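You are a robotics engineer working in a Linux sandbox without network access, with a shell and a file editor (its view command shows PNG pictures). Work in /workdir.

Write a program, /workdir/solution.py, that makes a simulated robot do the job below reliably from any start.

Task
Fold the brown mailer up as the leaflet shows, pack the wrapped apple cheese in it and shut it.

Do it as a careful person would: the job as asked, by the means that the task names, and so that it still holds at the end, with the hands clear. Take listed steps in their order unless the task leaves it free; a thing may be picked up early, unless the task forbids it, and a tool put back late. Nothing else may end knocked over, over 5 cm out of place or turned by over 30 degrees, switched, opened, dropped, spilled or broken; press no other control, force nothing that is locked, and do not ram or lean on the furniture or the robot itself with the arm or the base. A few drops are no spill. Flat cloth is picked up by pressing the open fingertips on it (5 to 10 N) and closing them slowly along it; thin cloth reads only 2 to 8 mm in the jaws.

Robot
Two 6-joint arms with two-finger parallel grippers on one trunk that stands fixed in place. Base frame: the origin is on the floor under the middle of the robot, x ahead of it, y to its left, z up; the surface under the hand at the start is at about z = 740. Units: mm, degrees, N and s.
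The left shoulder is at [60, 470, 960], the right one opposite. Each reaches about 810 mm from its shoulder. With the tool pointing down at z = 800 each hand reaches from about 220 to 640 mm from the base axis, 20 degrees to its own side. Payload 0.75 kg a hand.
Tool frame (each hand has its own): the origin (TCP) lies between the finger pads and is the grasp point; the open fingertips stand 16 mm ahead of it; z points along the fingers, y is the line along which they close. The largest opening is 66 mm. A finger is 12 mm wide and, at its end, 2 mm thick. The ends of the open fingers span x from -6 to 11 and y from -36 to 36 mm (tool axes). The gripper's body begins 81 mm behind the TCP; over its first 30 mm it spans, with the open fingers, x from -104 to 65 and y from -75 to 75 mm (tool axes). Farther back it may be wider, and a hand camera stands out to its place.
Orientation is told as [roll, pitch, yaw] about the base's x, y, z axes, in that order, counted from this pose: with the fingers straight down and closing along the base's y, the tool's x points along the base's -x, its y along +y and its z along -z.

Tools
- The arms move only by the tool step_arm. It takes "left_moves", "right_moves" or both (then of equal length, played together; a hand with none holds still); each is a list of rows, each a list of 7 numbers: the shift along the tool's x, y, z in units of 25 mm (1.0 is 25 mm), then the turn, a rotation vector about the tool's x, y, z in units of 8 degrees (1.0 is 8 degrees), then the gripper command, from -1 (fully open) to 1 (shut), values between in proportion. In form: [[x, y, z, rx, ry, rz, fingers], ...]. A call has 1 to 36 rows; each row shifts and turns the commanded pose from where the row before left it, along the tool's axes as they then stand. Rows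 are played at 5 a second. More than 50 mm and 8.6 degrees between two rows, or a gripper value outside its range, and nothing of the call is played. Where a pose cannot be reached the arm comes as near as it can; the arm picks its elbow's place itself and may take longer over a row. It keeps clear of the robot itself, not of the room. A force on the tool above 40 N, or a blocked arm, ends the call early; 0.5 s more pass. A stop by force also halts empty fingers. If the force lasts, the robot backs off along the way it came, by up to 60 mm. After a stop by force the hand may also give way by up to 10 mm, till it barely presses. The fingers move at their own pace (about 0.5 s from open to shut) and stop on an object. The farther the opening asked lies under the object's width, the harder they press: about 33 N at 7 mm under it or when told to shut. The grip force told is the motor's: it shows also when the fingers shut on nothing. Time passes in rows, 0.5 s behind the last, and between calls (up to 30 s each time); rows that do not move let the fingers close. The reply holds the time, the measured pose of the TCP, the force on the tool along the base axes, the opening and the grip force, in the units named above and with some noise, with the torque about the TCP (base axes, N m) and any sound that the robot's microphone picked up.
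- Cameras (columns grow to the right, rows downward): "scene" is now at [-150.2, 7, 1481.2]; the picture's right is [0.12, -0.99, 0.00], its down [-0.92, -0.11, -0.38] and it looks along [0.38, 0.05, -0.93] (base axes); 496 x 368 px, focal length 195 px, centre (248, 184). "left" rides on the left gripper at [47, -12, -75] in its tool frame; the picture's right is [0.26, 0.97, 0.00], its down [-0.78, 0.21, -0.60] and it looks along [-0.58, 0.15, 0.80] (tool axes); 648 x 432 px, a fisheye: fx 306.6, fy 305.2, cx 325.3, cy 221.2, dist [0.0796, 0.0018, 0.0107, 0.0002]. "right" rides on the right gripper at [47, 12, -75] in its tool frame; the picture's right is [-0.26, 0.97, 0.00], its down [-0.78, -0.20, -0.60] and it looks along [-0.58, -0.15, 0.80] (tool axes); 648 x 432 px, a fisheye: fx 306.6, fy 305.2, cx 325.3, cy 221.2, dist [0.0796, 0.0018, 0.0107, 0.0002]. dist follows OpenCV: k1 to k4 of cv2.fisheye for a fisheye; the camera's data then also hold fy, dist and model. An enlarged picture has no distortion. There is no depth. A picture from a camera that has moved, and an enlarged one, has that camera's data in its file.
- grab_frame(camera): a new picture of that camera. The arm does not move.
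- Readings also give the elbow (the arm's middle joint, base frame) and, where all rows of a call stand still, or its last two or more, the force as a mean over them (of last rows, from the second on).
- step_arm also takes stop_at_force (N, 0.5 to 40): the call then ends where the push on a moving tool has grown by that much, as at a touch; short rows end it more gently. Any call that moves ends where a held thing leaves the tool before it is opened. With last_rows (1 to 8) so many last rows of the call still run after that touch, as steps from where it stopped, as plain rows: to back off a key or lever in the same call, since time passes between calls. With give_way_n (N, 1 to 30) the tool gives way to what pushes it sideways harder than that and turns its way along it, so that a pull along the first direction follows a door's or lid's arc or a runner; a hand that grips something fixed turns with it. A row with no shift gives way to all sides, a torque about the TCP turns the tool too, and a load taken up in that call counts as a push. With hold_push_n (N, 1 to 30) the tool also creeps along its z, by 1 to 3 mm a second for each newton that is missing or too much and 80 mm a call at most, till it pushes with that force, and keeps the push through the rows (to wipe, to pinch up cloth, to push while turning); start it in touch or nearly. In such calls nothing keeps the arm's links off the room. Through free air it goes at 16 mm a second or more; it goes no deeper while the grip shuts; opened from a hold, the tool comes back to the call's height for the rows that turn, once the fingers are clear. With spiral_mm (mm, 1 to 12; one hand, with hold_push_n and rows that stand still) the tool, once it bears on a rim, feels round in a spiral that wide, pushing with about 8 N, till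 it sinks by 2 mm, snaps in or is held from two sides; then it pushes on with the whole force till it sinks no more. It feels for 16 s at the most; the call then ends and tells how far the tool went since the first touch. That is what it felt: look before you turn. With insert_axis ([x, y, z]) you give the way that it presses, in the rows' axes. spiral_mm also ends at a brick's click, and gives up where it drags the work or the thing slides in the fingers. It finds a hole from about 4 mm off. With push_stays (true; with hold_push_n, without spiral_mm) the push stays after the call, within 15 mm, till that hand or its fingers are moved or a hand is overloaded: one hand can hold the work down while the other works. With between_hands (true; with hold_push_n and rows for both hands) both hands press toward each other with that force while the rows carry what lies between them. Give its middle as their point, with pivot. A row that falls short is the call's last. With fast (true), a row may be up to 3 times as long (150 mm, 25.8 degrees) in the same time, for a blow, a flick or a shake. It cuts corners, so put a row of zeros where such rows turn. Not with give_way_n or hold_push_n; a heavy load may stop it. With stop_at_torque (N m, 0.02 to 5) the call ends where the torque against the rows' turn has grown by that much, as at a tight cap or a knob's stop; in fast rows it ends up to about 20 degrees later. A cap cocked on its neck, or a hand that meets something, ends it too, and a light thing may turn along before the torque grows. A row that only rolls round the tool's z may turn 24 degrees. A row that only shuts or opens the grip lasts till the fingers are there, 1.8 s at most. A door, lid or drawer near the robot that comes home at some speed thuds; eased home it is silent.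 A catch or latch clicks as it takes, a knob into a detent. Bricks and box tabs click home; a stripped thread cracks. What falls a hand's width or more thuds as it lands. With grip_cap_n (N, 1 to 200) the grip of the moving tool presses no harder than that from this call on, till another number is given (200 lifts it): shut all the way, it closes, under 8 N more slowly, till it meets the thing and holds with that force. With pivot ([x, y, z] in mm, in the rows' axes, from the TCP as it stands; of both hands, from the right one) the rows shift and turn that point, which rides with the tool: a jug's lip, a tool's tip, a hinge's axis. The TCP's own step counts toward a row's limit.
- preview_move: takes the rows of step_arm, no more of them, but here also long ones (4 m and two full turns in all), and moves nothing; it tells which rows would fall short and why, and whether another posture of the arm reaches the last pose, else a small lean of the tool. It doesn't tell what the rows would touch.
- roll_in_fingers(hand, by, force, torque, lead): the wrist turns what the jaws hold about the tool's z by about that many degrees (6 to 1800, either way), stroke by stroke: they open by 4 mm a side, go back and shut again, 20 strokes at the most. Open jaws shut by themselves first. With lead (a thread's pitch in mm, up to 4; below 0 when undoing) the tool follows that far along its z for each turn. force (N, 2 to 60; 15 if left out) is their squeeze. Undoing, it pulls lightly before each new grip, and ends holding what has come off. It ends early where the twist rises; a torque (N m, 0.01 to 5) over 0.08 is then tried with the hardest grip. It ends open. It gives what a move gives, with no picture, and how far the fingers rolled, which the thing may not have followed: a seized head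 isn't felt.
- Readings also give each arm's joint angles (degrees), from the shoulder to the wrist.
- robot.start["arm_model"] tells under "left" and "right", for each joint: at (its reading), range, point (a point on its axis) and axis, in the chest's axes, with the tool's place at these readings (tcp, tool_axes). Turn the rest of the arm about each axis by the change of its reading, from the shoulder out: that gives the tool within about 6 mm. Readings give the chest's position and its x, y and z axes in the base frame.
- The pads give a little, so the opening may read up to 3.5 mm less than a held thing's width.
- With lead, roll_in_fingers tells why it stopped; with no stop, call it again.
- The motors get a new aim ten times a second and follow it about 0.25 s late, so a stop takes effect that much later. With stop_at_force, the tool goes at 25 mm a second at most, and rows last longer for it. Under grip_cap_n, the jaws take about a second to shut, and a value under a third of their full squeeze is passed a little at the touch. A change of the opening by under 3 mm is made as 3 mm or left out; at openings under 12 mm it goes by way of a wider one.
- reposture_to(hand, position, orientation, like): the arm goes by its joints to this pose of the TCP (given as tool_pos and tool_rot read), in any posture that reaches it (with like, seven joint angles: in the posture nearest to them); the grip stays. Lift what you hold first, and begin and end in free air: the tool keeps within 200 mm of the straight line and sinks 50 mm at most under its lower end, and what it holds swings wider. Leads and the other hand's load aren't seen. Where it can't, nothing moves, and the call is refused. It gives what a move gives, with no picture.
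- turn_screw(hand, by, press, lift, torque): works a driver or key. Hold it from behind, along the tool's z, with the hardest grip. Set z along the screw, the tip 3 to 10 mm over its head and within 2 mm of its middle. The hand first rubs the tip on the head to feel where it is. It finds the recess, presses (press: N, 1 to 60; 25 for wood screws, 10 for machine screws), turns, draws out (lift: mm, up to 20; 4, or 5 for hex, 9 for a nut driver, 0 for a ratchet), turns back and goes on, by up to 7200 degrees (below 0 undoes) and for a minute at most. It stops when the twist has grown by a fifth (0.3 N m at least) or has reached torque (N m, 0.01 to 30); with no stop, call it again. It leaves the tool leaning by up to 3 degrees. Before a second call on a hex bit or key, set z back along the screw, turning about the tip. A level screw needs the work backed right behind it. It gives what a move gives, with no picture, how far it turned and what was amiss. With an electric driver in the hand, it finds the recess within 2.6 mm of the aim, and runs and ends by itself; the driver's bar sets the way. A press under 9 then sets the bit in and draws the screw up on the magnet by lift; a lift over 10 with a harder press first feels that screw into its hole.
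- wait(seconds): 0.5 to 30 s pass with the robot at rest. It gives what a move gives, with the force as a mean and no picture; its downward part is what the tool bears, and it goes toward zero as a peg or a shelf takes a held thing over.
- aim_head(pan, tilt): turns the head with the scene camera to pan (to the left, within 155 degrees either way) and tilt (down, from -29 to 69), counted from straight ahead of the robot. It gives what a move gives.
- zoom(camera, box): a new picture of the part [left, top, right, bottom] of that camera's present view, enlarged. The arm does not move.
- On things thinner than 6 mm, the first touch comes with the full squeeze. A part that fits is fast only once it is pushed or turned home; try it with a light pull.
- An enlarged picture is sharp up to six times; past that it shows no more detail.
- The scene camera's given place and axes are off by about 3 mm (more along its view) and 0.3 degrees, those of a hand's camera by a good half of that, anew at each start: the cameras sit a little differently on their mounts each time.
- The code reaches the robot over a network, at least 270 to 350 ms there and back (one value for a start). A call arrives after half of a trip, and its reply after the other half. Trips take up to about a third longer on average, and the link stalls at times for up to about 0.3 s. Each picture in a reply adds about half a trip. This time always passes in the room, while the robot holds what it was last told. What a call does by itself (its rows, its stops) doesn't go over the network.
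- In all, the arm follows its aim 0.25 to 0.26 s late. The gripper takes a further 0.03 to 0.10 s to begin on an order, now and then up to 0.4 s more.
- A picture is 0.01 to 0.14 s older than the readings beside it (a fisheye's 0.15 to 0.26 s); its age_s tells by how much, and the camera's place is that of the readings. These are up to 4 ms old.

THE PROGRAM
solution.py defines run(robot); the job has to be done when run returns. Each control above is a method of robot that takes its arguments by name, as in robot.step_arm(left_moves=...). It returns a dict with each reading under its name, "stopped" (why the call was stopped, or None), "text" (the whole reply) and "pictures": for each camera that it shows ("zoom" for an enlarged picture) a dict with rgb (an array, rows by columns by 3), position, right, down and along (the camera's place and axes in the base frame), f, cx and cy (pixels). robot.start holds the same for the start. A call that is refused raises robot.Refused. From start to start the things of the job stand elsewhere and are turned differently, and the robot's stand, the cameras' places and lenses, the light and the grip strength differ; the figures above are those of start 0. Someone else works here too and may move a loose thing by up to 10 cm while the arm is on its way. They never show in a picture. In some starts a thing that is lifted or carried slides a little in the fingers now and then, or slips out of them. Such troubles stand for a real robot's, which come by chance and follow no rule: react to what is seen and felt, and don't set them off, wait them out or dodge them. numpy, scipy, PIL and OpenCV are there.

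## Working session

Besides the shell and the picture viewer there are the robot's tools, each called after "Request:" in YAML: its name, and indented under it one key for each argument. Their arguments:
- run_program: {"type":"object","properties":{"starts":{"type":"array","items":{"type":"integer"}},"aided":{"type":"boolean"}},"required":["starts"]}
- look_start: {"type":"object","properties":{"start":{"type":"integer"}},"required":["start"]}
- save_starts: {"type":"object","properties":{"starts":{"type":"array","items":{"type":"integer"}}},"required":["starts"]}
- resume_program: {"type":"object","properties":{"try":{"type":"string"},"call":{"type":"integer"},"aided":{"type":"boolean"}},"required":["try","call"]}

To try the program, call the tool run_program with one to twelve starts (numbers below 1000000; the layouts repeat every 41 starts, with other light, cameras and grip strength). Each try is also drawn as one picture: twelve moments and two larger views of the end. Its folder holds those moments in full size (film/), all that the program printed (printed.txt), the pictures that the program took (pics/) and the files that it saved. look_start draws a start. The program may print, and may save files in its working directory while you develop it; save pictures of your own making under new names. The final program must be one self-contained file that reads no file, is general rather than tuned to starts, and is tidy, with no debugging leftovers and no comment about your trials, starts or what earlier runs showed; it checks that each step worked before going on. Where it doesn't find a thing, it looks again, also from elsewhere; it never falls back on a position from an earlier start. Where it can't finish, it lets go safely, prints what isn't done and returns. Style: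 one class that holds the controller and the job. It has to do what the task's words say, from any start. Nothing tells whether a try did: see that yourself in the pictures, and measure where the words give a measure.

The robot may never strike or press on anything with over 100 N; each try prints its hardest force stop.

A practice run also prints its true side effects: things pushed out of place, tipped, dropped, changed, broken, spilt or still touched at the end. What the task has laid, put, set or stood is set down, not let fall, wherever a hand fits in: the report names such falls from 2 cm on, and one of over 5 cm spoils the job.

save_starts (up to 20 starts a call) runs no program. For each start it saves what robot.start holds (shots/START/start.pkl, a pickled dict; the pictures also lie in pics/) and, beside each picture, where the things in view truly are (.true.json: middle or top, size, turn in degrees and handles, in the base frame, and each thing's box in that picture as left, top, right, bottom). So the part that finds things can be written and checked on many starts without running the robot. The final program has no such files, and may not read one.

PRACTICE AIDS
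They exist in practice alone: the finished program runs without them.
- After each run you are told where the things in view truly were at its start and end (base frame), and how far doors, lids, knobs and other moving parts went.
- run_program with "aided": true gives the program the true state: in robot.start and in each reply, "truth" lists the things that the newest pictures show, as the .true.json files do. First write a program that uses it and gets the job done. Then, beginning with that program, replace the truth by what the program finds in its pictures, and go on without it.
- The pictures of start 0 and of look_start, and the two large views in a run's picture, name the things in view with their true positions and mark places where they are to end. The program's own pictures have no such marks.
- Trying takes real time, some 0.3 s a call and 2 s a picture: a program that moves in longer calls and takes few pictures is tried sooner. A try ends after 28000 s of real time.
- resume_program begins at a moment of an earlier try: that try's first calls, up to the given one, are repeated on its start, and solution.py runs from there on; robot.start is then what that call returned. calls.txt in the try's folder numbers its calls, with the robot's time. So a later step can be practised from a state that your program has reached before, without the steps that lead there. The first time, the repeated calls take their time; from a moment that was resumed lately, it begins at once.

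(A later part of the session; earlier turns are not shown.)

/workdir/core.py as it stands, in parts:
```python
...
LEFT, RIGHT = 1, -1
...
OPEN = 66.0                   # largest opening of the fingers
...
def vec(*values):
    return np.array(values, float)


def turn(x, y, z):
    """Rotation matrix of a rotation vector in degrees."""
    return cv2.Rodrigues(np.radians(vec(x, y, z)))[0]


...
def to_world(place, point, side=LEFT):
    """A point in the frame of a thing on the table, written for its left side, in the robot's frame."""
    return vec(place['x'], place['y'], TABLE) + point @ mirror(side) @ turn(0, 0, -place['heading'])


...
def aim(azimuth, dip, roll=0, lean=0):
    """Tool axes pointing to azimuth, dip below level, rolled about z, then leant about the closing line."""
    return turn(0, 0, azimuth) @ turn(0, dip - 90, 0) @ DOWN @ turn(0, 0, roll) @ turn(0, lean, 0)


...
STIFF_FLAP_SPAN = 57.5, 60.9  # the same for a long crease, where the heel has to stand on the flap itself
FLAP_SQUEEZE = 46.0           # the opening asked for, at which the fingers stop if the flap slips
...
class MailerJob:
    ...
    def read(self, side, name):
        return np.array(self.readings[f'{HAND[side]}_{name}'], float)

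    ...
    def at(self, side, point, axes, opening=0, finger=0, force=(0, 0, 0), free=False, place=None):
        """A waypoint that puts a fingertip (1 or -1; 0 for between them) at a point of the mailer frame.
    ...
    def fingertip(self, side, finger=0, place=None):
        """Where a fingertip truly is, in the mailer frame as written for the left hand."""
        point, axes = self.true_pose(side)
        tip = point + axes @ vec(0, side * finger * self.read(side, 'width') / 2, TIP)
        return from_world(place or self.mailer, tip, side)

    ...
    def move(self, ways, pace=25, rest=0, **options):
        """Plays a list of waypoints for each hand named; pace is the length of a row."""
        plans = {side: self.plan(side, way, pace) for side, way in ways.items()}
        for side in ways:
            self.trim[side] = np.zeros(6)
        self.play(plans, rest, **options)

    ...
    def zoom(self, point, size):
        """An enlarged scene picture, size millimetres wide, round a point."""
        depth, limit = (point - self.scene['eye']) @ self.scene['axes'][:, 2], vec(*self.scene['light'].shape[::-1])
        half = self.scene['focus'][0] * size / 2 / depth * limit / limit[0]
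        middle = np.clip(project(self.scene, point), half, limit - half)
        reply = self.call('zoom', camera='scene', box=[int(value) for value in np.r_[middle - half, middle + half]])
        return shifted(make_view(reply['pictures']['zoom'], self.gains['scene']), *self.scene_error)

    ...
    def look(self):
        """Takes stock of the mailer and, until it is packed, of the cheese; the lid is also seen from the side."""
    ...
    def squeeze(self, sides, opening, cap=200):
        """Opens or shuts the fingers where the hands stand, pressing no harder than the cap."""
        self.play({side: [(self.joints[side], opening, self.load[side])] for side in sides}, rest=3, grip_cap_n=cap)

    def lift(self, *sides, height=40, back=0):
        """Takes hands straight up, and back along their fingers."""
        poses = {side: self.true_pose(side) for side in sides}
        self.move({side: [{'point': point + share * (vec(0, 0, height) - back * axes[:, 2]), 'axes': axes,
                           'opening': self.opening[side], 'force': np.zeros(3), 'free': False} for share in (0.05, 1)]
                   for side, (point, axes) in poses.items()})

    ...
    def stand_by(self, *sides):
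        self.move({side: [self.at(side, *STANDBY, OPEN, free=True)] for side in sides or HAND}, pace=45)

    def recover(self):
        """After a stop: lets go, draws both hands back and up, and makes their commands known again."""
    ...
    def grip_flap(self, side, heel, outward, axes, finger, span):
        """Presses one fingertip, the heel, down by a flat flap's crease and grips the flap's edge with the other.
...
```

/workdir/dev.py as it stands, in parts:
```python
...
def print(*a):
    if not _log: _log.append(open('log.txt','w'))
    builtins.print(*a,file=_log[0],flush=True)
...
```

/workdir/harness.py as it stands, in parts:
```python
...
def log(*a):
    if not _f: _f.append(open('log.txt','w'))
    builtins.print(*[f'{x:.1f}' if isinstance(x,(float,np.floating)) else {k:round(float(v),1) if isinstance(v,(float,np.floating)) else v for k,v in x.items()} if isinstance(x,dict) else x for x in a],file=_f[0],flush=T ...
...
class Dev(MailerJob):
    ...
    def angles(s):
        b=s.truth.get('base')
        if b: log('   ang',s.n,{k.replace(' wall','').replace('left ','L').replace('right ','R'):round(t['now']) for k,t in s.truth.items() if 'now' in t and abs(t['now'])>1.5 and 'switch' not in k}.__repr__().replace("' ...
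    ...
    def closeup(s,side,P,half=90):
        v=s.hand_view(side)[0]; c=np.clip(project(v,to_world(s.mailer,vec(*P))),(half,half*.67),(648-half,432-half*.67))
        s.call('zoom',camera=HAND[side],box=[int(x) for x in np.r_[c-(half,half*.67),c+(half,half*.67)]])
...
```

```bash
cd /workdir && sed -n 144,192p core.py; grep -n "^[A-Z_, ]* = " core.py | sed -n 14,60p; sed -n 1635,1733p core.py
```

```text
def cut_blank():
    """For each panel: its parent, a point and the axis of its crease, and its outline in the flat blank."""
    def whole(half):
        return half + [(x, -y) for x, y in half[::-1]]

    panels = {
        'base': (None, (61.5, 0, 0), (0, 1, 0), whole([(-61.5, 98.2), (61.5, 98.2)])),
        'front': ('base', (-61.5, 0, 0), (0, 1, 0),
                  whole([(-113.5, 1), (-116.5, 8), (-124.5, 11.5), (-124.5, 95), (-61.5, 95)])),
        'back': ('base', (61.5, 0, 0), (0, -1, 0), whole([(61.5, 95), (124.4, 95)])),
        'lid': ('back', (124.4, 0, 0), (0, -1, 0), whole([(124.4, 87), (244.1, 87)])),
        'tuck': ('lid', (244.1, 0, 0), (0, -1, 0),
                 whole([(244.1, 82.5), (284, 82.5), (293, 80), (299.6, 73.5), (302, 64.5)]))}
    ear = [(65, 95), (65, 148), (68.5, 152), (107, 152), (120, 128), (122, 95)]
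    flaps = [
        ('front ear', 'front', [(-x, y) for x, y in ear]),
        ('back ear', 'back', ear),
        ('outer', 'base', [(-63, 98.2), (-63, 161.4), (63, 161.4), (63, 98.2)]),
        ('top', '{} outer', [(-58.5, 161.4), (-58.5, 168.1), (58.5, 168.1), (58.5, 161.4)]),
        ('inner', '{} top', [(-58.5, 168.1), (-56, 229), (-45, 229), (-43, 232), (-22, 232), (-20, 229), (20, 229),
                             (22, 232), (43, 232), (45, 229), (56, 229), (58.5, 168.1)]),
        ('wing', 'lid', [(126.4, 87), (128.4, 95), (133.4, 105), (141.3, 115), (152.5, 125), (178.5, 141),
                         (219.5, 141), (238, 87)])]
    for side, hand in HAND.items():
        for name, parent, outline in flaps:
            panels[f'{hand} {name}'] = (parent.format(hand), (0, side * outline[0][1], 0), (side, 0, 0),
                                        [(x, side * y) for x, y in outline])
    return panels


def trace_blank():
    """Points along all panel edges with their outward normals and panels, and a stencil of each panel."""
    points, normals, owners, stencils = [], [], [], []
    for index, (_, _, _, outline) in enumerate(BLANK.values()):
        outline = vec(*outline)
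        if cv2.contourArea(outline.astype('f4'), True) < 0:
            outline = outline[::-1]
        stencil = np.zeros(STENCIL_SIZE, np.uint8)
        cv2.fillPoly(stencil, [np.round((outline + STENCIL_ORIGIN)[:, ::-1] * 32).astype('i4')], 1, shift=4)
        stencils.append(stencil)
        for start, end in zip(outline, np.roll(outline, -1, 0)):
            length = np.linalg.norm(end - start)
            count = int(length / 5)
            for share in (np.arange(count) + 0.5) / max(count, 1):
                points.append([*(start + share * (end - start)), 0])
                normals.append(np.cross([*(end - start), 0], (0, 0, 1)) / length)
                owners.append(index)
    return vec(*points), vec(*normals), np.array(owners), stencils

43:JOINT_HIGH = vec(170, 68, 174, 170, 122, 170)
44:STIFFNESS = np.radians(vec(65, 230, 230, 60, 90, 15))            # N m per degree
45:CALIBRATION_SPREAD = vec(1, 1, 1, 3, 3, 4, 5, 5, 5, 2, 2, 2)     # joint zeros, shift of the arm, shift of its camera
199:BLANK = cut_blank()
200:PANELS = list(BLANK)
201:PARENTS = [PANELS.index(panel[0] or 'base') for panel in BLANK.values()]
202:STENCIL_ORIGIN, STENCIL_SIZE = vec(140, 250), (920, 1000)       # two cells to the millimetre
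203:EDGE_POINTS, EDGE_NORMALS, EDGE_PANELS, STENCILS = trace_blank()
204:EDGE_IS_CUT = sum(STENCILS)[stencil_cells((EDGE_POINTS + EDGE_NORMALS * 1.2)[:, :2])] == 0
205:EDGE_IS_HINGE = np.array([not np.cross(point - BLANK[PANELS[index]][1], BLANK[PANELS[index]][2]).any()
207:OUTLINES = [np.linspace(corners, np.roll(corners, -1, 0), 3, endpoint=False, axis=1).reshape(-1, 3)
256:TABLE_COLOUR = vec(0.862, 1, 0.808)    # red, green and blue of the table top
378:FOLD_RANGES = {'front': (0, 130), 'back': (0, 130), 'lid': (-4, 96), 'tuck': (-4, 100), 'front ear': (-60, 110),
380:FOLDS = {name: FOLD_RANGES[name.removeprefix('left ').removeprefix('right ')] for name in PANELS[1:]}
381:USUAL_FOLDS = [dict(zip(names, angles)) for names, stages in (
390:AREA_WEIGHT, PRIOR_WEIGHT = 0.08, 7
498:MAP_CELL = 4.0
499:MAP_X, MAP_Y = np.meshgrid(np.arange(-100, 1100, MAP_CELL), np.arange(-800, 900, MAP_CELL), indexing='ij')
531:CHEESE = vec(120, 55, 32)
532:CHEESE_ROUNDING = 0.6         # how far its rounded edges lie inside a sharp block's
584:ROBOT = {'x': 0.0, 'y': 0.0, 'heading': 0.0}
585:FLAT_PLACE = {'x': 304.0, 'y': 35.0, 'heading': 0.0}     # where the base lies while the blank is flat
586:WORK_X = 397.0                # and how far ahead of the arms once the lid is off the table
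587:GAZE = {'pan': 5, 'tilt': 60}
588:MAILER_SHIFTS = (0, 0, 0), (45, 0, 0), (-45, 0, 0), (0, 45, 0), (0, -45, 0), (0, 0, 18), (0, 0, -18)
589:SEARCH_POSES = ((280, 470, 200), -15), ((200, 650, 200), -35), ((330, 250, 260), 25)      # hands and head's pan
590:STANDBY = (0, 270, 120), aim(-90, 60, -90)
591:CHEESE_HOLD = 10.0            # height of the fingertips on the cheese
592:WALL_GRIP, WALL_LEAN = -31.0, -8.0     # where and how leant the fingers work on a side wall, to clear the lid
593:INSIDE_AXES = aim(-90, 77, 90)
594:WELL_CREASED = 68.0           # least angle between inner and outer wall at which the top crease rolls over by itself
595:FLAP_SPAN = 55.5, 64.5        # openings of the fingers that reach from a flap's crease to its edge
596:STIFF_FLAP_SPAN = 57.5, 60.9  # the same for a long crease, where the heel has to stand on the flap itself
597:FLAP_SQUEEZE = 46.0           # the opening asked for, at which the fingers stop if the flap slips
598:CREASE_FORCES = (18, 10), (20, 13), (20, 8)    # press and squeeze to lift a flap with, taken in turn
599:GENTLE = 6.0                  # squeeze that leaves no dent
    # ------------------------------------------------------------ the order of the work

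    def rolled(self, side):
        """How far the inner wall is turned from the outer one."""
        return self.angle('top', side) + self.angle('inner', side)

    def wall_stands(self, side):
        return self.packed or side in self.latched or self.angle('outer', side) > 80 and self.rolled(side) > 160

    def wings_are_in(self):
        """A wing cannot pass through a side wall, so under a lowered lid any wing that hangs down is inside."""
        return min(self.angle('wing', side) for side in HAND) > np.interp(self.angle('lid'), (30, 62), (75, 30))

    def due_place(self):
        return FLAT_PLACE if self.angle('back') < 24 else self.work_place

    def out_of_place(self):
        """Whether the mailer lies too far from where both hands can work on it."""
        place = self.due_place()
        off = self.mailer['x'] - place['x'], self.mailer['y'] - place['y'], self.mailer['heading']
        return max(-off[0] / 12, off[0] / 18, abs(off[1]) / 24, abs(off[2]) / 6) > self.slack

    def folding_step(self):
        """The step that is due on the way from the flat blank to the packed box."""
        angle, rubbed = self.angle, {side: self.attempts['latch_side_wall', side] for side in (RIGHT, LEFT)}
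        open_sides = [side for side in sorted(rubbed, key=rubbed.get)
                      if not self.wall_stands(side) or side not in self.latched and rubbed[side] < 3]
        for side in open_sides:
            if angle('outer', side) + self.rolled(side) < 9:
                return 'crease_inner_wall', side
        if angle('back') < 24:
            return ('raise_back_wall',) if angle('back ear', LEFT) + 0.8 * angle('back') > 11 else ('crease_back_ear',)
        if angle('back') < 55 and angle('front') < 85 - 4 * self.attempts['overbend_front_wall',]:
            return ('overbend_front_wall',) if angle('front') > 11 else ('crease_front_wall',)
        if not self.attempts['fold_ears', LEFT] and angle('back') < 88 - 5 * self.attempts['overbend_back_wall',]:
            return 'overbend_back_wall',
        for side in open_sides[::-1]:
            if angle('outer', side) < 10 and min(angle('front ear', side), angle('back ear', side)) < 68:
                return 'fold_ears', side
        return ('fold_side_wall', open_sides[0]) if open_sides else ('pack_cheese',)

    def shutting_step(self):
        """The step that is due once the box is packed; None when it is shut."""
        if not self.wings_are_in():
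            return 'fold_wings',
        if self.angle('tuck') < (32 if self.angle('lid') < 62 else 72):
            return 'crease_tuck',
        return ('shut_lid',) if self.angle('back') + self.angle('lid') < 177 else None

    def next_step(self):
        """The step that is due, judged by what was last seen, with its arguments; None once the job is done."""
        if not self.waiting:
            return 'get_ready',
        if not self.packed and self.cheese['x'] < 545 and distance(self.cheese, self.waiting) > 35:
            return 'clear_cheese',
        if not self.work_place:
            return ('place_blank',) if self.out_of_place() else ('calibrate',)
        if self.angle('base'):
            return 'press_base_down',
        step = self.shutting_step() if self.packed else self.folding_step()
        wings_in_the_way = not self.wings_are_in() and min(self.angle('wing', side) for side in HAND) > 25
        return ('shift_mailer',) if step and self.out_of_place() and not wings_in_the_way else step

    def do(self, name, *arguments):
        """Does one step, comes clear if it is cut short, and looks at what it has left."""
        try:
            getattr(self, name)(*arguments)
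            self.slack, self.spared = 2 if self.packed else 1, None
        except Stopped as problem:
            self.slack = 0.5 if 'reach' in str(problem) else 2 if self.packed else 1
            self.spared = problem.side if name == 'shift_mailer' else None
            print(f"{name.replace('_', ' ')} was cut short: {problem}")
            self.recover()
        if self.work_place:
            self.look()

    def run(self):
        """Does the steps that are due until the job is done, or lets go and tells what is left."""
        step = self.next_step()
        try:
            while step:
                self.repeats = self.attempts[step]
                if self.repeats >= (12 if step[0] == 'shift_mailer' else 6):
                    raise Stopped('it failed again and again')
                self.attempts[step] += 1
                self.do(*step)
                step = self.next_step()
        except (Stopped, ValueError, cv2.error) as problem:
            with suppress(Stopped):
                self.recover()
            print(f"Not done: {step[0].replace('_', ' ')} and all that follows it ({problem}).")
        else:
            print('The mailer is folded and shut, with the cheese in it.')
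            for side in HAND.keys() - self.latched:
                print(f'Not done: the tabs of the {HAND[side]} wall were not heard to click home.')


def run(robot):
    MailerJob(robot).run()
```

```bash
cd /workdir && python3 - <<'E'
import re,glob
for r in sorted(glob.glob('runs/0[789]*')+glob.glob('runs/10*')):
    try: txt=open(r+'/log.txt').read()
    except: continue
    B=[b for b in txt.split('>> ')[1:] if b.startswith('crease_front_wall')]
    if len(B)>1 or 'start32' in r and B: print(r,len(B))
E
python3 - <<'E'
import re,glob
for r in ['/workdir/runs/078_start32']:
    txt=open(r+'/log.txt').read()
    B=[b for b in txt.split('>> ')[1:] if b.startswith('crease_front_wall')]
    for b in B[:2]: print(r); print('\n'.join(l[:170] for l in b.split('\n')))
E
```

```text
runs/071_start9 4
runs/072_start9 2
runs/077_start30 2
runs/078_start32 4
runs/083_start32 2
runs/084_start32 2
runs/089_start37 2
runs/098_start1017 2
runs/098_start1022 2
runs/098_start1051 2
/workdir/runs/078_start32
crease_front_wall
212 l tip [-61.2  76.1   2.3] err [ 2.9  0.  -0.6] F [-0.6  0.4  6.6] w 65.7 [-126.8   75.7   -0.2] go
213 l tip [-93.8  75.8   1. ] err [ 0.3 -0.4 -0.2] F [-5.6  6.4 21.4] w 65.7 pressed
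214 l tip [-61.1  75.3   2.9] err [ 3.6 -0.9  0.6] F [-2.3  4.1 20.1] w 58.7 [-119.8   74.9    0.7] squeeze 0 8.3
215 l tip [-60.6  75.6   3.4] err [0.6 0.2 0.5] F [-5.5  5.6 21.1] w 58.7 [-118.8   75.6   10.7] tip_over
216 l tip [-72.5  81.9   3.9] err [  5.2   6.4 -15.8] F [2.  0.3 5. ] w 11.2 [-80.4  81.6  11.7] tip_over
   ang 219 {Rinner: 19, Linner: 19, Lback ear: 2, back: 38} [380.0, 10.0, 741.0] 1.0 0
== crease_front_wall: call 222 t 435.6 382.1 8.4 1.6

/workdir/runs/078_start32
crease_front_wall
243 l tip [-65.3  77.5   2.9] err [-1.4  1.6 -0. ] F [-2.5  4.  12.4] w 66.0 [-131.3   77.8    0.5] go
244 l tip [-98.2  78.1   1.3] err [-0.   0.5 -0.5] F [-1.   1.7 25.4] w 66.0 pressed
245 l tip [-66.2  77.9   3. ] err [ 4.8  0.6 -0. ] F [ 0.8 -0.6 23.2] w 54.1 [-120.2   78.     0.5] squeeze 0 11.2
246 l tip [-65.7  77.8   2.9] err [-0.4  0.2 -0.1] F [ 0.3  0.3 26. ] w 66.0 [-131.6   78.     0.4] squeeze 66.0 0.0
250 l tip [-58.9  76.    2. ] err [ 0.3  0.  -0.6] F [-3.2  4.8  7.7] w 65.7 [-124.6   76.1    0.2] go
251 l tip [-91.2  75.6   1.1] err [ 0.8 -0.4  0.2] F [-6.2 10.3 25.5] w 65.3 pressed
252 l tip [-59.   75.2   2.1] err [ 2.3 -0.8  0.1] F [-5.   7.2 25.5] w 61.4 [-120.4   75.3    0.1] squeeze 0 11.4
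253 l tip [-58.5  75.4   2.2] err [0.7 0.1 0.2] F [-7.   9.1 26.1] w 61.1 [-119.1   75.4    9.9] tip_over
   ! 254 stopped in row 7 (left hand): the held thing left the tool; the commanded pose is now the measured one
257 l tip [-81.4  82.2   1.6] err [ -1.    6.7 -22. ] F [-8.5  8.2  6. ] w 0.0 [-81.4  82.2   1.6] tip_over
  seen mailer 44.4
  seen mailer 31.8
  seen mailer 39.3
  seen mailer 44.3
  seen mailer 46.1
  seen mailer 16.9
  seen mailer 45.0
  seen mailer 50.3
  seen mailer 27.9
  seen mailer 44.4
  seen mailer 46.8
  seen mailer 49.8
  seen mailer 22.5
  seen mailer 24.9
   ang 261 {Rinner: 19, front: 4, Linner: 19, Lback ear: 2, back: 35} [375.0, 10.0, 776.0] 1.0 34
   MISREAD 261 {'back': '35>42', 'x': '378>403', 'y': '9>-1'}
  seen mailer 51.2
  seen mailer 34.5
  seen mailer 12.7
  seen mailer 52.9
  seen mailer 48.6
  seen mailer 23.9
  seen mailer 21.4
  seen mailer 55.7
  seen mailer 38.3
  seen mailer 12.9
  seen mailer 54.5
  seen mailer 54.0
  seen mailer 28.8
  seen mailer 31.6
   ang 266 {Rinner: 19, front: 4, Linner: 19, Lback ear: 2, back: 35} [375.0, 10.0, 776.0] 1.0 34
   MISREAD 266 {'back': '35>42', 'x': '378>403', 'y': '9>-1'}
  seen mailer 48.8
  seen mailer 34.8
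  seen mailer 12.2
  seen mailer 54.8
  seen mailer 51.0
  seen mailer 24.8
  seen mailer 21.2
  seen mailer 55.8
  seen mailer 40.0
  seen mailer 13.8
  seen mailer 57.1
  seen mailer 56.6
  seen mailer 28.2
  seen mailer 23.8
   ang 273 {Rinner: 19, front: 4, Linner: 19, Lback ear: 2, back: 35} [375.0, 10.0, 776.0] 1.0 34
   MISREAD 273 {'front': '4>63', 'back': '35>105', 'tuck': '0>8', 'left back ear': '2>40', 'left outer': '-0>13', 'left wing': '0>86', 'right outer': '1>18', 'x': '378>40
== crease_front_wall: call 279 t 718.9 406.4 19.4 0.6
```

```bash
cd /workdir && python3 - <<'E'
import re,glob
for r in ['runs/083_start32','runs/084_start32','runs/098_start1017','runs/098_start1022','runs/098_start1051','runs/089_start37']:
    txt=open(r+'/log.txt').read()
    B=[b for b in txt.split('>> ')[1:] if b.startswith('crease_front_wall')]
    print('#####',r)
    for b in B[:2]: print('\n'.join(re.sub(r' +',' ',l)[:150] for l in b.split('\n') if ('squeeze' in l or 'tip_over' in l or '!' in l or ' ang ' in l) and 'squeeze 66' not in l)); print('--')
E
```

```text
##### runs/083_start32
214 l tip [-65.7 81. 2.5] err [3.7 1.1 0. ] F [ 4. -3.1 19.9] w 55.4 [-121. 81.2 -0. ] squeeze 46.0 8.5
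215 l tip [-65.9 81.1 3. ] err [ 4.7 0.2 -0.1] F [-2.1 3.1 17.9] w 45.5 [-111. 81.1 8.5] tip_over
 ang 219 {Rinner: 19, Linner: 19, Lback ear: 2, back: 39} [389.0, 5.0, 741.0] 0.0 0
--
230 l tip [-65.9 78.5 3.2] err [ 4.3 -0.6 1. ] F [ 2.7 -2.4 21.8] w 54.8 [-120.7 78.6 0.7] squeeze 46.0 11.4
237 l tip [-59.2 76. 2.2] err [2.2 0.3 0.2] F [-3.8 5.6 23.4] w 61.4 [-120.5 75.9 0.4] squeeze 46.0 11.0
238 l tip [-59. 75.6 2.4] err [ 0.3 -0.4 0.2] F [-5. 4.7 23.8] w 61.1 [-119.6 75.6 9.9] tip_over
239 l tip [-59.3 76. 2.2] err [-0.2 -0.1 -0.1] F [-6.9 6.4 23.7] w 61.1 [-116.7 76.1 23. ] tip_over
240 l tip [-58.4 75.7 2.7] err [ 0.7 -0.3 0.4] F [-6.4 6.9 24.9] w 61.1 [-101.7 75.6 45.8] tip_over
 ! 241 stopped in row 6 (left hand): the held thing left the tool; the commanded pose is now the measured one
243 l tip [-63.6 77.5 2.8] err [ 2.5 1.6 -2.3] F [ 5.2 -6.4 12.9] w 45.5 [-106.6 77.5 17.7] tip_over
 ang 247 {Rinner: 19, front: 15, Linner: 19, Lback ear: 2, back: 38} [384.0, 6.0, 741.0] 0.0 0
--
##### runs/084_start32
211 l tip [-66.4 78.8 2.1] err [ 4.1 1.1 -0.5] F [ 1.4 1.8 19.7] w 54.5 [-120.8 79. -0.5] squeeze 46.0 8.9
217 l tip [-58.8 73.2 1.8] err [ 2.3 0.1 -0.9] F [-3.5 4.9 21.8] w 61.1 [-119.8 73. -0. ] squeeze 46.0 8.4
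218 l tip [-58.4 73.1 2. ] err [ 0.5 -0.2 0.2] F [-6.1 6. 23.7] w 60.7 [-118.7 73. 9.3] tip_over
219 l tip [-57.9 72.5 2.8] err [ 0.7 -0.8 0.9] F [-5.6 7.5 23.4] w 60.7 [-115.1 72.5 23.2] tip_over
 ! 220 stopped in row 4 (left hand): the held thing left the tool; the commanded pose is now the measured one
223 l tip [-63.1 73.1 3.8] err [ 1.5 -0.1 -3.8] F [-4.9 4.6 18.2] w 44.2 [-94.4 73.1 35. ] tip_over
 ang 227 {Rinner: 19, front: 5, Linner: 19, Lback ear: 2, back: 39} [388.0, 5.0, 741.0] 1.0 0
--
238 l tip [-64.2 79.1 2.9] err [3.7 0.4 0.1] F [-0.6 0.4 25.4] w 56.1 [-120.2 79.3 0.3] squeeze 46.0 10.8
245 l tip [-58.1 73.7 2.3] err [ 2.4 -0.2 0.2] F [-6. 9.3 25.9] w 61.7 [-119.8 73.6 0.3] squeeze 46.0 11.5
246 l tip [-57.9 73.5 2.8] err [ 0.3 -0.3 0.4] F [-6.3 7.7 25.6] w 61.4 [-118.9 73.4 10.1] tip_over
247 l tip [-58. 73.7 3.1] err [0.1 0. 0.4] F [-6.6 5.3 23.7] w 60.7 [-115.3 73.8 23.1] tip_over
248 l tip [-58.2 73.5 4.1] err [0.3 0.1 1.2] F [-9.2 9.2 27.8] w 59.1 [-100.2 74.1 45.7] tip_over
249 l tip [-59.8 72.7 3.9] err [-1.9 -0.9 1.5] F [ 2.6 -4.5 17.3] w 59.1 [-115.5 73.1 23.7] tip_over
 ang 253 {Rinner: 19, front: 22, Linner: 19, Lback ear: 2, back: 38} [389.0, 5.0, 742.0] 1.0 0
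--
##### runs/098_start1017
198 l tip [-62.7 73.9 2.8] err [ 1.8 0.2 -0.6] F [-2.9 6.4 21.6] w 61.4 [-124.1 73.7 0.4] squeeze 46.0 9.4
199 l tip [-62.7 73.6 3.4] err [-0. -0.2 0.4] F [-5. 5.1 22.3] w 61.2 [-123.5 73.7 10.4] tip_over
 ! 200 stopped in row 5 (left hand): the held thing left the tool; the commanded pose is now the measured one
202 l tip [-65.9 75.3 3.2] err [ 4.1 1.6 -3.9] F [-2.2 3.1 18.2] w 44.2 [-104.2 75.2 25.3] tip_over
 ang 206 {Lback ear: 2, Linner: 18, Rinner: 18, back: 37, front: 7} [409.0, 10.0, 779.0] 0.0 36
--
227 l tip [-64.9 77.2 3.6] err [ 2. 0.3 -0.5] F [ 1.5 -2.8 24.7] w 59.3 [-124.2 77.3 1. ] squeeze 46.0 12.2
228 l tip [-64.9 76.6 4.1] err [-0.1 -0.6 0.3] F [-5.9 5.9 26.2] w 59.3 [-123.8 76.7 11. ] tip_over
229 l tip [-63.7 76.8 5. ] err [ 1.1 -0.4 1.2] F [-6.4 7.4 26.5] w 59.1 [-115.1 76.9 34.1] tip_over
230 l tip [-62.8 76.5 5.9] err [ 2. -0.6 0.9] F [-6.4 6.5 25.3] w 59.1 [-104.8 76.7 47.5] tip_over
231 l tip [-64.4 76.7 5. ] err [ 0.4 -0.5 -0.1] F [ 3.9 -3.6 14.6] w 59.1 [-120. 76.8 25. ] tip_over
 ang 235 {Lback ear: 2, Linner: 18, Rinner: 18, back: 38, front: 22} [395.0, 11.0, 742.0] 0.0 0
--
##### runs/098_start1022
195 l tip [-58.7 73.6 4.1] err [ 3.1 0.2 -0.3] F [-4.2 5.9 24.1] w 61.2 [-119.8 73.3 1.6] squeeze 46.0 8.2
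196 l tip [-59.3 73.3 4.3] err [-0.4 -0.3 0.3] F [-5.7 7.5 23.5] w 60.9 [-119.7 73.5 11.8] tip_over
197 l tip [-60.5 74.9 4.1] err [ 4.8 1.5 -4.2] F [ 1.5 -2.3 15.9] w 44.8 [-99.6 75.1 26. ] tip_over
 ang 201 {Rinner: 16, Linner: 16, front: 5, back: 39} [396.0, 0.0, 742.0] -1.0 0
--
212 l tip [-63.8 77.8 4.3] err [ 3.2 1.1 -0.9] F [-0.2 0.7 23.2] w 57.4 [-121.2 77.9 1.7] squeeze 46.0 11.3
219 l tip [-59. 73.9 3.9] err [ 2.8 0.2 -0.9] F [-2.7 3.1 25.5] w 60.5 [-119.5 74. 1.8] squeeze 46.0 10.0
220 l tip [-59.3 73.7 4.4] err [-0.3 -0.1 0.5] F [-5.6 5.4 24.5] w 60.5 [-119.3 74. 11.6] tip_over
221 l tip [-58.5 73.5 5.4] err [ 0.7 -0.1 1.2] F [-5.9 7. 23.4] w 59.8 [-110.5 74.1 34.9] tip_over
222 l tip [-58.2 73.7 5.6] err [ 0.8 -0. -0.2] F [-7.2 9.1 26.1] w 59.1 [-100.4 74.2 47. ] tip_over
223 l tip [-59.7 73.8 5.1] err [-0.8 -0. -0.5] F [ 2.7 -5. 15.7] w 59.1 [-115.3 74.1 25. ] tip_over
 ang 227 {Rinner: 16, Linner: 16, front: 22, back: 39} [396.0, 0.0, 742.0] -1.0 0
--
##### runs/098_start1051
221 l tip [-62.9 78. 2.2] err [ 0. 0. -0.8] F [-2. 1.2 25.2] w 64.1 [-127. 77.8 -0.4] squeeze 46.0 9.0
222 l tip [-62.9 77.6 2.7] err [ 1.4 -0.3 0.2] F [-5.9 7.2 22.5] w 61.2 [-123.7 77.7 10. ] tip_over
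 ! 223 stopped in row 5 (left hand): the held thing left the tool; the commanded pose is now the measured one
225 l tip [-64. 78.1 3.4] err [ 5.6 0.2 -2.8] F [ 2.9 -2.2 17.2] w 45.4 [-103.5 78.1 25.8] tip_over
 ang 229 {front: 6, Linner: 16, back: 38, Rinner: 18} [413.0, 1.0, 779.0] 0.0 37
--
252 l tip [-64.9 77.7 3.7] err [ 2.6 -0.4 -0. ] F [ 0. 0.7 23.9] w 58.7 [-123.6 77.9 0.9] squeeze 46.0 11.5
253 l tip [-64.8 77.2 4.2] err [ 0. -0.4 0.3] F [-6.8 7.2 23.8] w 58.7 [-123.1 77.5 11. ] tip_over
254 l tip [-63.3 78.1 4.7] err [1.3 0.4 0.8] F [-7.1 7.9 26.4] w 58.7 [-114.5 78.4 33.5] tip_over
255 l tip [-62.5 78.1 5. ] err [2.2 0.3 0. ] F [-8. 7.4 24.9] w 58.3 [-104.2 78.3 45.8] tip_over
256 l tip [-64.4 77.5 4.3] err [ 0.2 -0.2 -0.5] F [ 5.4 -5.4 14.3] w 58.7 [-119.7 77.7 24. ] tip_over
 ang 260 {front: 17, Linner: 16, back: 38, Rinner: 18} [401.0, 1.0, 741.0] -1.0 0
--
##### runs/089_start37
193 l tip [-67.1 76. 4.6] err [ 1.5 0.5 -0.5] F [-0.7 1.7 22.8] w 57.0 [-124.1 76.5 2. ] squeeze 46.0 7.7
200 l tip [-62.2 76.8 4.7] err [ 0.6 -0.7 0.9] F [ 0. 1.7 26. ] w 61.4 [-123.5 77.6 2.5] squeeze 46.0 7.5
201 l tip [-61.8 77.9 3.8] err [ 0.4 1.2 -0.9] F [-5.4 5.9 23.4] w 61.3 [-122.7 78.4 11.2] tip_over
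 ! 202 stopped in row 7 (left hand): the force on the tool passed its limit at 40 N (the readings are from after the stop); the commanded pose is now 
202 l tip [-61.2 78.2 4.5] err [0. 0. 0.] F [ 5.6 -6. 1.6] w 57.8 [-113. 78.5 30.1] tip_over
 ang 216 {Lback ear: 2, Linner: 18, Rinner: 20, back: 37, front: 9} [400.0, -1.0, 742.0] 0.0 0
--
227 l tip [-66.3 76.6 5. ] err [ 1.7 -0.1 -0.1] F [-0.1 1.8 23.8] w 56.8 [-123.1 76.9 2.5] squeeze 46.0 12.5
233 l tip [-61.3 73.8 4.2] err [ 2.6 -0.1 -0.5] F [-3.1 3.7 26. ] w 61.0 [-122.2 73.8 2.1] squeeze 46.0 12.6
234 l tip [-61.6 73.8 4.2] err [-0.2 -0.1 -0.2] F [-5. 6.8 24.6] w 60.6 [-121.7 73.9 11.3] tip_over
 ! 235 stopped in row 6 (left hand): the force on the tool passed its limit at 40 N (the readings are from after the stop); the commanded pose is now 
235 l tip [-59.7 74.5 4.2] err [0. 0. 0.] F [ 5.4 -6.7 -1.1] w 60.6 [-114.2 74.7 30.6] tip_over
 ang 249 {Linner: 18, Rinner: 20, back: 37, front: 13} [403.0, -3.0, 741.0] 0.0 0
--
```

```bash
cd /workdir && ls runs/110_start19999/film; cat runs/110_start19999/pics/114_right.json | head -c 900; echo; cat runs/110_start19999/printed.txt; head -5 runs/110_start19999/calls.txt
```

```text
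00_0s.png
01_23s.png
02_62s.png
03_88s.png
04_116s.png
05_181s.png
06_258s.png
07_383s.png
08_440s.png
09_510s.png
10_605s.png
11_674s.png
{"position": [223.7, -138.3, 928.2], "right": [-0.2449, 0.9686, 0.0434], "down": [0.6192, 0.1218, 0.7757], "along": [0.7461, 0.2169, -0.6295], "f": 306.6, "cx": 325.3, "cy": 221.2, "fy": 305.2, "dist": [0.0796, 0.0018, 0.0107, 0.0002], "model": "fisheye", "age_s": 0.234}
Not done: crease front wall and all that follows it (it failed again and again).
1 1.7 s reposture_to
2 4.5 s reposture_to
3 5.9 s aim_head
4 6.2 s grab_frame
5 7.8 s zoom
```

```bash
cd /workdir; python3 - <<'E'
import glob,os,time,collections
d=collections.defaultdict(list)
for r in sorted(glob.glob('runs/09[3-9]*')+glob.glob('runs/1*')):
    try:
        L=open(r+'/calls.txt').read().strip().split('\n')
        d[r[5:8]].append((time.strftime('%H:%M',time.gmtime(os.path.getmtime(r+'/calls.txt'))),L[-1].split()[1]))
    except Exception as e: pass
for k,v in d.items(): print(k,len(v),v[0][0],v[-1][0],[x[1] for x in v][:12])
E
sed -n 232,316p runs/110_start19999/calls.txt | awk 'NR>1{printf "%s:%s%.1f ",$1,substr($4,1,1),$2-p} {p=$2}'; echo; sed -n 1543,1550p core.py; sed -n 1351,1384p core.py
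```

```text
093 1 00:00 00:00 ['1031.3']
094 6 00:00 00:00 ['1173.0', '1176.0', '389.8', '1259.8', '1179.0', '1154.1']
098 6 00:00 00:00 ['1238.7', '1146.9', '1168.9', '1169.0', '1273.5', '1237.2']
099 4 00:00 00:00 ['1250.2', '1153.3', '1135.3', '1229.1']
100 6 00:00 00:00 ['1136.5', '1436.5', '1256.8', '1184.5', '1121.1', '1232.5']
101 1 00:00 00:00 ['896.9']
102 1 00:00 00:00 ['1145.0']
103 1 00:00 00:00 ['954.8']
104 1 00:00 00:00 ['922.8']
105 1 00:00 00:00 ['926.0']
106 1 00:00 00:00 ['901.0']
107 1 00:00 00:00 ['1219.5']
108 1 00:00 00:00 ['1245.8']
109 1 00:00 00:00 ['989.5']
110 6 00:00 00:00 ['673.8', '1199.1', '1175.6', '1165.5', '1159.5', '1153.5']
233:s1.9 234:s1.0 235:s1.2 236:s1.2 237:s1.5 238:s6.5 239:s1.9 240:s2.1 241:s1.0 242:s1.0 243:s1.1 244:s1.0 245:s1.3 246:s1.4 247:s6.5 248:s2.4 249:s2.1 250:s1.8 251:s2.5 252:s3.7 253:z0.4 254:g8.0 255:z1.1 256:s4.1 257:s2.0 258:s1.0 259:s1.2 260:s1.0 261:s1.2 262:s1.5 263:s6.4 264:s2.4 265:s2.1 266:s1.8 267:s2.3 268:s3.7 269:z0.3 270:g7.6 271:z1.0 272:s4.1 273:s1.9 274:s1.3 275:s1.4 276:s6.5 277:s1.8 278:s2.1 279:s1.1 280:s1.0 281:s1.1 282:s1.1 283:s1.2 284:s1.5 285:s6.5 286:s2.5 287:s2.1 288:s1.9 289:s2.5 290:s3.6 291:z0.4 292:g8.6 293:z0.9 294:s4.0 295:s1.9 296:s1.1 297:s1.0 298:s1.2 299:s1.5 300:s6.4 301:s1.8 302:s2.1 303:s1.0 304:s1.1 305:s1.0 306:s1.1 307:s1.2 308:s1.4 309:s6.5 310:s3.1 311:s1.9 312:s2.5 313:s3.9 314:z0.3 315:g6.1 316:z0.9 
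        self.stand_by(RIGHT)

    def by_faces(self, side, panel, point, angles, axes, opening=0, back=0):
        """A waypoint with a panel between the fingers; point and axes are those in the flat blank."""
        frame, origin = panel_frame(panel, angles)
        return self.at(side, frame @ (vec(*point, 0) - back * axes[:, 2]) + origin, frame @ axes, opening)

    def fold_wings(self):
    def against(self, side, panel, point, angles, axes, opening=0, finger=0, gap=0):
        """A waypoint that lays a fingertip on the outer face of a panel, at a point of the flat blank."""
        middle = spot(panel, (*point, 0), angles)
        normal = spot(panel, (*point, -1), angles) - middle
        return self.at(side, middle + normal * (HALF + gap + abs(normal @ axes) @ (6, 1.5, 0)), axes, opening, finger)

    def behind_ear(self, side, wall, angle, gap=0):
        """The shut fingertips behind an ear, high enough to clear the side wall; the ear's wall gives as it turns."""
        ear, end = f'left {wall} ear', 1 if wall == 'back' else -1
        azimuth = np.interp(angle, (0, 70, 150), (-108, -82, -64)) if wall == 'back' else -75
        axes = aim(azimuth, np.interp(angle, (20, 75), (39, 45)), -90)
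        lean = np.interp(angle, (0, 40, 135), (self.angle(wall), 90, 84 if wall == 'back' else 98))
        height = 78 + np.clip(self.angle('inner', side) - 15, 0, 18)
        return self.against(side, ear, (end * height, 137), {wall: lean, ear: angle}, axes, gap=gap)

    def fold_ear(self, side, wall):
        """Pushes one ear far in, so that it springs back to stand along the side."""
        first = self.angle(f'{wall} ear', side)
        start = self.behind_ear(side, wall, first, 22)
        self.move({side: [approach(start, -65 * start['axes'][:, 2]), start]}, pace=35)
        self.swing(side, lambda angle: self.behind_ear(side, wall, angle), first - 12,
                   peak=156 if wall == 'back' else 132, last=70, push=3, dwell=3)
        self.move({side: [self.at(side, (0, 175, 60), aim(-85, 45, -90))]})

    def fold_ears(self, side):
        """Turns in both ears of a side while the other hand holds the mailer."""
        self.hold(-side, (-8, 112), 54, 50)
        for wall in ('back', 'front'):
            if self.angle(f'{wall} ear', side) < 68:
                self.fold_ear(side, wall)
        self.stand_by(side)
        self.let_go(-side)

    def raise_side_wall(self, side):
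```

```bash
cd /workdir && cat > exp1.py <<'E'
import sys; sys.path.insert(0,'/workdir')
from harness import *
import core
class X(Dev):
    def trial(s,side,forces,offset=0,heel=(-63.7,76),tops=(11,15),upright=aim(-90,90)):
        log('-- trial',side,forces,offset,heel)
        core.CREASE_FORCES=(forces,)
        outward=(-1,0)
        def tipped(by): return turn(*(by+offset)*np.cross((*outward,0),(0,0,1)))@upright
        def tip_over(*angles):
            width=s.read(side,'width')
            way=[s.at(side,heel,tipped(by),width,finger,(0,0,-press)) for by in angles]
            s.move({side:[{**g,'opening':FLAP_SQUEEZE} for g in way]},pace=10)
            s.zoom(to_world(s.mailer,vec(-90,76*side,10)),200); t=[v for k,v in s.truth.items() if k.strip()=='front wall']
            log('    tipped',angles[-1],'front',t[0]['now'] if t else None,'grip',s.read(side,'grip_force'),'T',s.read(side,'wrist_torque')*100,s.truth['base']['centre'],s.truth['base']['tilt'])
            return s.read(side,'width')>FLAP_SQUEEZE+5
        finger=-int(np.sign(upright[:2,1]@outward))
        press=s.grip_flap(side,heel,outward,tipped(-1.9),finger,STIFF_FLAP_SPAN)
        heel=s.fingertip(side,finger)
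        s.closeup(side,(-122,76*side,2),60)
        if tip_over(-1.9,-1.9,-1.2,-0.7,0,1,3,7) and all(tip_over(t) for t in tops): tip_over(5)
        s.squeeze([side],OPEN); s.lift(side,height=70); s.stand_by(side); s.look()
    def crease_front_wall(s):
        for a in ((LEFT,(18,10)),(LEFT,(24,16)),(RIGHT,(18,10)),(LEFT,(18,10),-3)):
            try: s.trial(*a)
            except Stopped as e: log('stopped',str(e)); s.recover(); s.look()
        raise SystemExit
@guard
def run(robot): X(robot).run()
E
cp exp1.py solution.py; export OMP_NUM_THREADS=1; python3 -c "import solution"; grep -o '"name": "[^"]*"' $(ls -d shots/*/ | head -1)pics/*scene.true.json | head -30 | tr '\n' ' '
```

```text
"name": "brown mailer" "name": "wrapped apple cheese" "name": "brown mailer inside" "name": "brown mailer left outer wall" "name": "brown mailer left wall top" "name": "brown mailer left front ear" "name": "brown mailer left inner wall" "name": "brown mailer left back ear" "name": "brown mailer front wall" "name": "brown mailer right front ear" "name": "brown mailer right inner wall" "name": "brown mailer back wall" "name": "brown mailer right wall top" "name": "brown mailer left lid wing" "name": "brown mailer right outer wall" "name": "brown mailer lid" 
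```

Request:
run_program:
  starts: [19999]
  aided: true

```text
start 19999: the program ran to its end; ended at 602 s after 326 calls; force stops 0; side effects: none; picture: runs/111_start19999/film.png
truly, at the start (base frame, mm): brown mailer middle [378.0, 292.0, 741.0], turned -120.0 degrees; wrapped apple cheese middle [413.0, -126.0, 756.0], turned -91.0 degrees; brown mailer inside top [381.0, 290.0, 743.0], turned -120.0 degrees; brown mailer right inner wall middle [278.0, 120.0, 741.0], turned to 0.0 degrees (shut 90.0, open 0.0); brown mailer right wall top middle [295.0, 150.0, 741.0], turned to 0.0 degrees (shut 90.0, open 0.0); brown mailer right outer wall middle [313.0, 180.0, 741.0], turned to 0.0 degrees (shut 90.0, open 0.0); brown mailer right back ear middle [396.0, 141.0, 741.0], turned to 0.0 degrees (shut 90.0, open 0.0); brown mailer right lid wing middle [483.0, 104.0, 741.0], turned to 0.0 degrees (shut 90.0, open 0.0); brown mailer right front ear middle [237.0, 233.0, 741.0], turned to -0.0 degrees (shut 90.0, open 0.0); brown mailer front wall middle [298.0, 339.0, 741.0], turned to 0.0 degrees (shut 90.0, open 0.0); brown mailer left front ear middle [360.0, 444.0, 741.0], turned to -0.0 degrees (shut 90.0, open 0.0); brown mailer back wall middle [459.0, 246.0, 741.0], turned to -0.0 degrees (shut 90.0, open 0.0); brown mailer left outer wall middle [443.0, 405.0, 741.0], turned to 0.0 degrees (shut 90.0, open 0.0); brown mailer lid middle [537.0, 200.0, 741.0], turned to 0.0 degrees (shut 90.0, open 0.0); brown mailer left wall top middle [461.0, 435.0, 741.0], turned to 0.0 degrees (shut 90.0, open 0.0); brown mailer left inner wall middle [478.0, 465.0, 741.0], turned to 0.0 degrees (shut 90.0, open 0.0)
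truly, at the end (base frame, mm): brown mailer middle [386.0, 7.0, 741.0], turned -86.0 degrees; wrapped apple cheese middle [596.0, -289.0, 756.0], turned -90.0 degrees; brown mailer inside top [390.0, 7.0, 743.0], turned -86.0 degrees; brown mailer left inner wall middle [373.0, 204.0, 751.0], turned to 18.2 degrees (shut 90.0, open 0.0); brown mailer right inner wall middle [400.0, -190.0, 753.0], turned to 20.5 degrees (shut 90.0, open 0.0); brown mailer left wall top middle [375.0, 171.0, 742.0], turned to 0.1 degrees (shut 90.0, open 0.0); brown mailer right wall top middle [397.0, -157.0, 742.0], turned to 0.3 degrees (shut 90.0, open 0.0); brown mailer left outer wall middle [377.0, 137.0, 742.0], turned to 0.1 degrees (shut 90.0, open 0.0); brown mailer right outer wall middle [395.0, -123.0, 742.0], turned to 0.0 degrees (shut 90.0, open 0.0); brown mailer left back ear middle [463.0, 135.0, 760.0], turned to 0.5 degrees (shut 90.0, open 0.0); brown mailer right back ear middle [479.0, -109.0, 760.0], turned to 0.0 degrees (shut 90.0, open 0.0); brown mailer right front ear middle [303.0, -121.0, 743.0], turned to 0.2 degrees (shut 90.0, open 0.0); brown mailer left front ear middle [286.0, 123.0, 743.0], turned to 0.1 degrees (shut 90.0, open 0.0); brown mailer left lid wing middle [537.0, 128.0, 818.0], turned to 0.1 degrees (shut 90.0, open 0.0); brown mailer right lid wing middle [552.0, -92.0, 818.0], turned to 0.0 degrees (shut 90.0, open 0.0); brown mailer back wall middle [472.0, 13.0, 761.0], turned to 38.4 degrees (shut 90.0, open 0.0)
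truly, parts that move: brown mailer right inner wall turns from 90 (shut) to 0 (open) degrees: 0 at the start, 0 to 47.1 on the way, 20.5 at the end; brown mailer right wall top turns from 90 (shut) to 0 (open) degrees: 0 at the start, -0.3 to 0.4 on the way, 0.3 at the end; brown mailer right outer wall turns from 90 (shut) to 0 (open) degrees: 0 at the start, 0 to 0.2 on the way, 0 at the end; brown mailer right back ear turns from 90 (shut) to 0 (open) degrees: 0 at the start, 0 to 0 on the way, 0 at the end; brown mailer right lid wing turns from 90 (shut) to 0 (open) degrees: 0 at the start, 0 to 0 on the way, 0 at the end; brown mailer right front ear turns from 90 (shut) to 0 (open) degrees: -0 at the start, -0 to 0.2 on the way, 0.2 at the end; brown mailer front wall turns from 90 (shut) to 0 (open) degrees: 0 at the start, 0 to 17.7 on the way, 2.7 at the end; brown mailer left front ear turns from 90 (shut) to 0 (open) degrees: -0 at the start, -0 to 0.1 on the way, 0.1 at the end
```

```bash
cd /workdir && cp core.py solution.py; python3 - <<'E'
import re
txt=open('/workdir/runs/111_start19999/log.txt').read()
print([l for l in txt.split('\n') if l.startswith('==')][-2:])
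b=txt.split('>> crease_front_wall')[1]
print('\n'.join(re.sub(r' +',' ',l)[:160] for l in b.split('\n') if not l.endswith(' go') and 'squeeze 66' not in l))
E
ls runs/111_start19999/pics | tail -50 | grep png | tr '\n' ' '
```

```text
['== raise_back_wall: call 190 t 349.5 303.7 37.6 0.9', '== shift_mailer: call 212 t 392.7 388.4 6.7 2.3']

-- trial 1 (18, 10) 0 (-63.7, 76)
219 l tip [-95.8 73.4 2.2] err [-0.3 -0.2 -0.6] F [-1.8 3.7 21.3] w 66.0 pressed
220 l tip [-62.5 73. 4.3] err [ 3.5 -0.5 0.2] F [-1.5 4.7 20.8] w 58.8 [-121.3 72.9 1.8] squeeze 46.0 8.7
223 l tip [-62.2 73.4 4.7] err [0.2 0.3 0.2] F [-3.4 3.8 20. ] w 58.8 [-120.6 73.5 11.5] tip_over
 tipped 7 front 9.1 grip 8.5 T [ 11. -76. 7.] [387.0, 5.0, 742.0] 0
225 l tip [-62.3 73. 4.9] err [ 0.2 -0.1 0.5] F [-4.6 6.1 21.3] w 58.8 [-120.1 73. 16. ] tip_over
 tipped 11 front 13.3 grip 8.2 T [ 16. -82. 23.] [387.0, 5.0, 742.0] 0
227 l tip [-63.7 73.7 3.9] err [ 5.1 0.9 -2.2] F [ 3.5 -2.9 19.3] w 45.6 [-107.8 73.7 15.5] tip_over
 tipped 15 front 0.0 grip 0.1 T [ 18. -25. 3.] [387.0, 6.0, 742.0] 0
 ang 232 {Rinner: 20, back: 39, Linner: 18} [388.0, 5.0, 741.0] 2.0 0
-- trial 1 (24, 16) 0 (-63.7, 76)
241 l tip [-92.8 75.3 2.2] err [ 0.8 -0. -0.2] F [-3.1 2.1 28.1] w 64.9 pressed
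242 l tip [-60.6 75.3 3.9] err [ 2.7 -0.2 0.2] F [-3. 6. 28.3] w 60.5 [-121. 74.9 1.4] squeeze 46.0 15.0
245 l tip [-60.5 76.1 3.8] err [-0. 0.7 -0.4] F [-3.3 5. 25.5] w 60.5 [-120.6 76.1 10.6] tip_over
 tipped 7 front 8.9 grip 14.9 T [ 14. -92. 13.] [388.0, 4.0, 742.0] 0
247 l tip [-60.4 75.5 3.8] err [ 0.1 0.3 -0.3] F [-3.9 5.8 25.7] w 60.5 [-119.9 75.7 15. ] tip_over
 tipped 11 front 13.1 grip 14.8 T [ 13. -90. 12.] [388.0, 4.0, 742.0] 0
249 l tip [-60.1 76.1 3.7] err [ 0.3 0.8 -0.4] F [-5.8 6.2 26. ] w 60.5 [-118.6 76.4 19. ] tip_over
 tipped 15 front 17.1 grip 15.0 T [ 18. -92. 23.] [388.0, 4.0, 742.0] 0
251 l tip [-61.1 76.1 3.3] err [-0.7 1.1 -0.8] F [ 4.5 -6.4 14.2] w 60.5 [-121.4 76.5 8.3] tip_over
 tipped 5 front 6.7 grip 15.1 T [ 10. -42. -3.] [387.0, 4.0, 742.0] 0
 ang 256 {Rinner: 20, front: 2, back: 39, Linner: 18} [387.0, 5.0, 742.0] 1.0 0
-- trial -1 (18, 10) 0 (-63.7, 76)
265 r tip [-96.5 78.9 0.6] err [-0. -0.3 -0.7] F [-1.3 -0.3 25.1] w 65.6 pressed
266 r tip [-63.8 79.1 1.7] err [ 2.9 -0.8 -1.1] F [ 1.8 2.9 23.7] w 59.2 [-123. 79.7 -1. ] squeeze 46.0 9.3
269 r tip [-63.4 79.2 2.1] err [ 0.4 -0.2 0.2] F [-7.1 -8. 24.6] w 59.2 [-122.1 79.7 9. ] tip_over
 tipped 7 front 9.8 grip 9.6 T [-15. -94. -1.] [387.0, 5.0, 742.0] 0
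271 r tip [-63.6 78.5 2.5] err [0.1 0.4 0.7] F [-7.5 -6.9 23.6] w 59.2 [-121.8 79.1 13.4] tip_over
 tipped 11 front 13.8 grip 9.0 T [-11. -93. 0.] [387.0, 5.0, 742.0] 0
273 r tip [-63.4 78.7 2.7] err [0.2 0.4 0.9] F [-8.3 -8.6 26.1] w 59.2 [-120.7 79.2 17.6] tip_over
 tipped 15 front 17.7 grip 8.2 T [-14. -99. -20.] [387.0, 5.0, 742.0] 0
275 r tip [-63.8 78.3 2.5] err [-0.1 0.6 0.6] F [ 1.7 4.7 13.3] w 59.2 [-122.8 78.7 7.2] tip_over
 tipped 5 front 7.5 grip 9.3 T [-11. -46. -1.] [387.0, 5.0, 742.0] 0
 ang 280 {Rinner: 20, front: 4, back: 38, Linner: 18} [388.0, 4.0, 741.0] 2.0 0
-- trial 1 (18, 10) -3 (-63.7, 76)
289 l tip [-94.7 77.8 3.9] err [ 0.2 0.8 -0.6] F [ 5.2 -5.2 22.6] w 65.3 pressed
290 l tip [-80.5 77.1 4.8] err [-8.4 -0.3 -1.5] F [ 0.2 -4.5 25.3] w 46.2 [-126.6 77. 1.1] squeeze 46.0 1.0
297 l tip [-95. 76.6 3.7] err [-0.5 0. -0.2] F [-2. 4. 21.8] w 66.0 pressed
298 l tip [-79.8 76.1 4. ] err [-8.8 -0.6 -1.5] F [-5.7 2.7 25.5] w 47.6 [-127.3 76.8 0.7] squeeze 46.0 3.2
306 l tip [-98. 77. 3.8] err [-0.2 0.1 0.1] F [ 3.7 -5.9 22.6] w 64.9 pressed
307 l tip [-84.1 76.7 4. ] err [-9.1 -0.7 -1.3] F [-2.5 -4. 25.4] w 46.2 [-130.2 76.6 0.8] squeeze 46.0 3.4
315 l tip [-96. 75.9 6.6] err [-0.5 0.4 -0.2] F [ 2.9 -2.5 21.3] w 65.3 pressed
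316 l tip [-81.7 75.9 6.9] err [-9.2 0.1 -1.6] F [-1.5 -0.5 25.4] w 46.6 [-128.1 76.3 3.4] squeeze 46.0 0.2
319 l tip [-82. 77. 4.1] err [-0.2 1. -2.8] F [-2. 2.9 16.4] w 46.2 [-128.1 77.1 7.4] tip_over
 tipped 7 front 0.5 grip 0.0 T [ 2. -44. 3.] [383.0, 8.0, 742.0] 0
 ang 324 {Rinner: 20, front: 3, back: 38, Linner: 18} [386.0, 7.0, 741.0] 4.0 0

261_zoom.png 270_left.png 271_zoom.png 274_zoom.png 276_zoom.png 278_zoom.png 280_zoom.png 284_zoom.png 285_scene.png 286_zoom.png 295_right.png 296_zoom.png 298_zoom.png 300_zoom.png 303_zoom.png 305_zoom.png 309_zoom.png 310_scene.png 311_zoom.png 347_left.png 348_zoom.png 351_zoom.png 355_zoom.png 356_scene.png 357_zoom.png 
```

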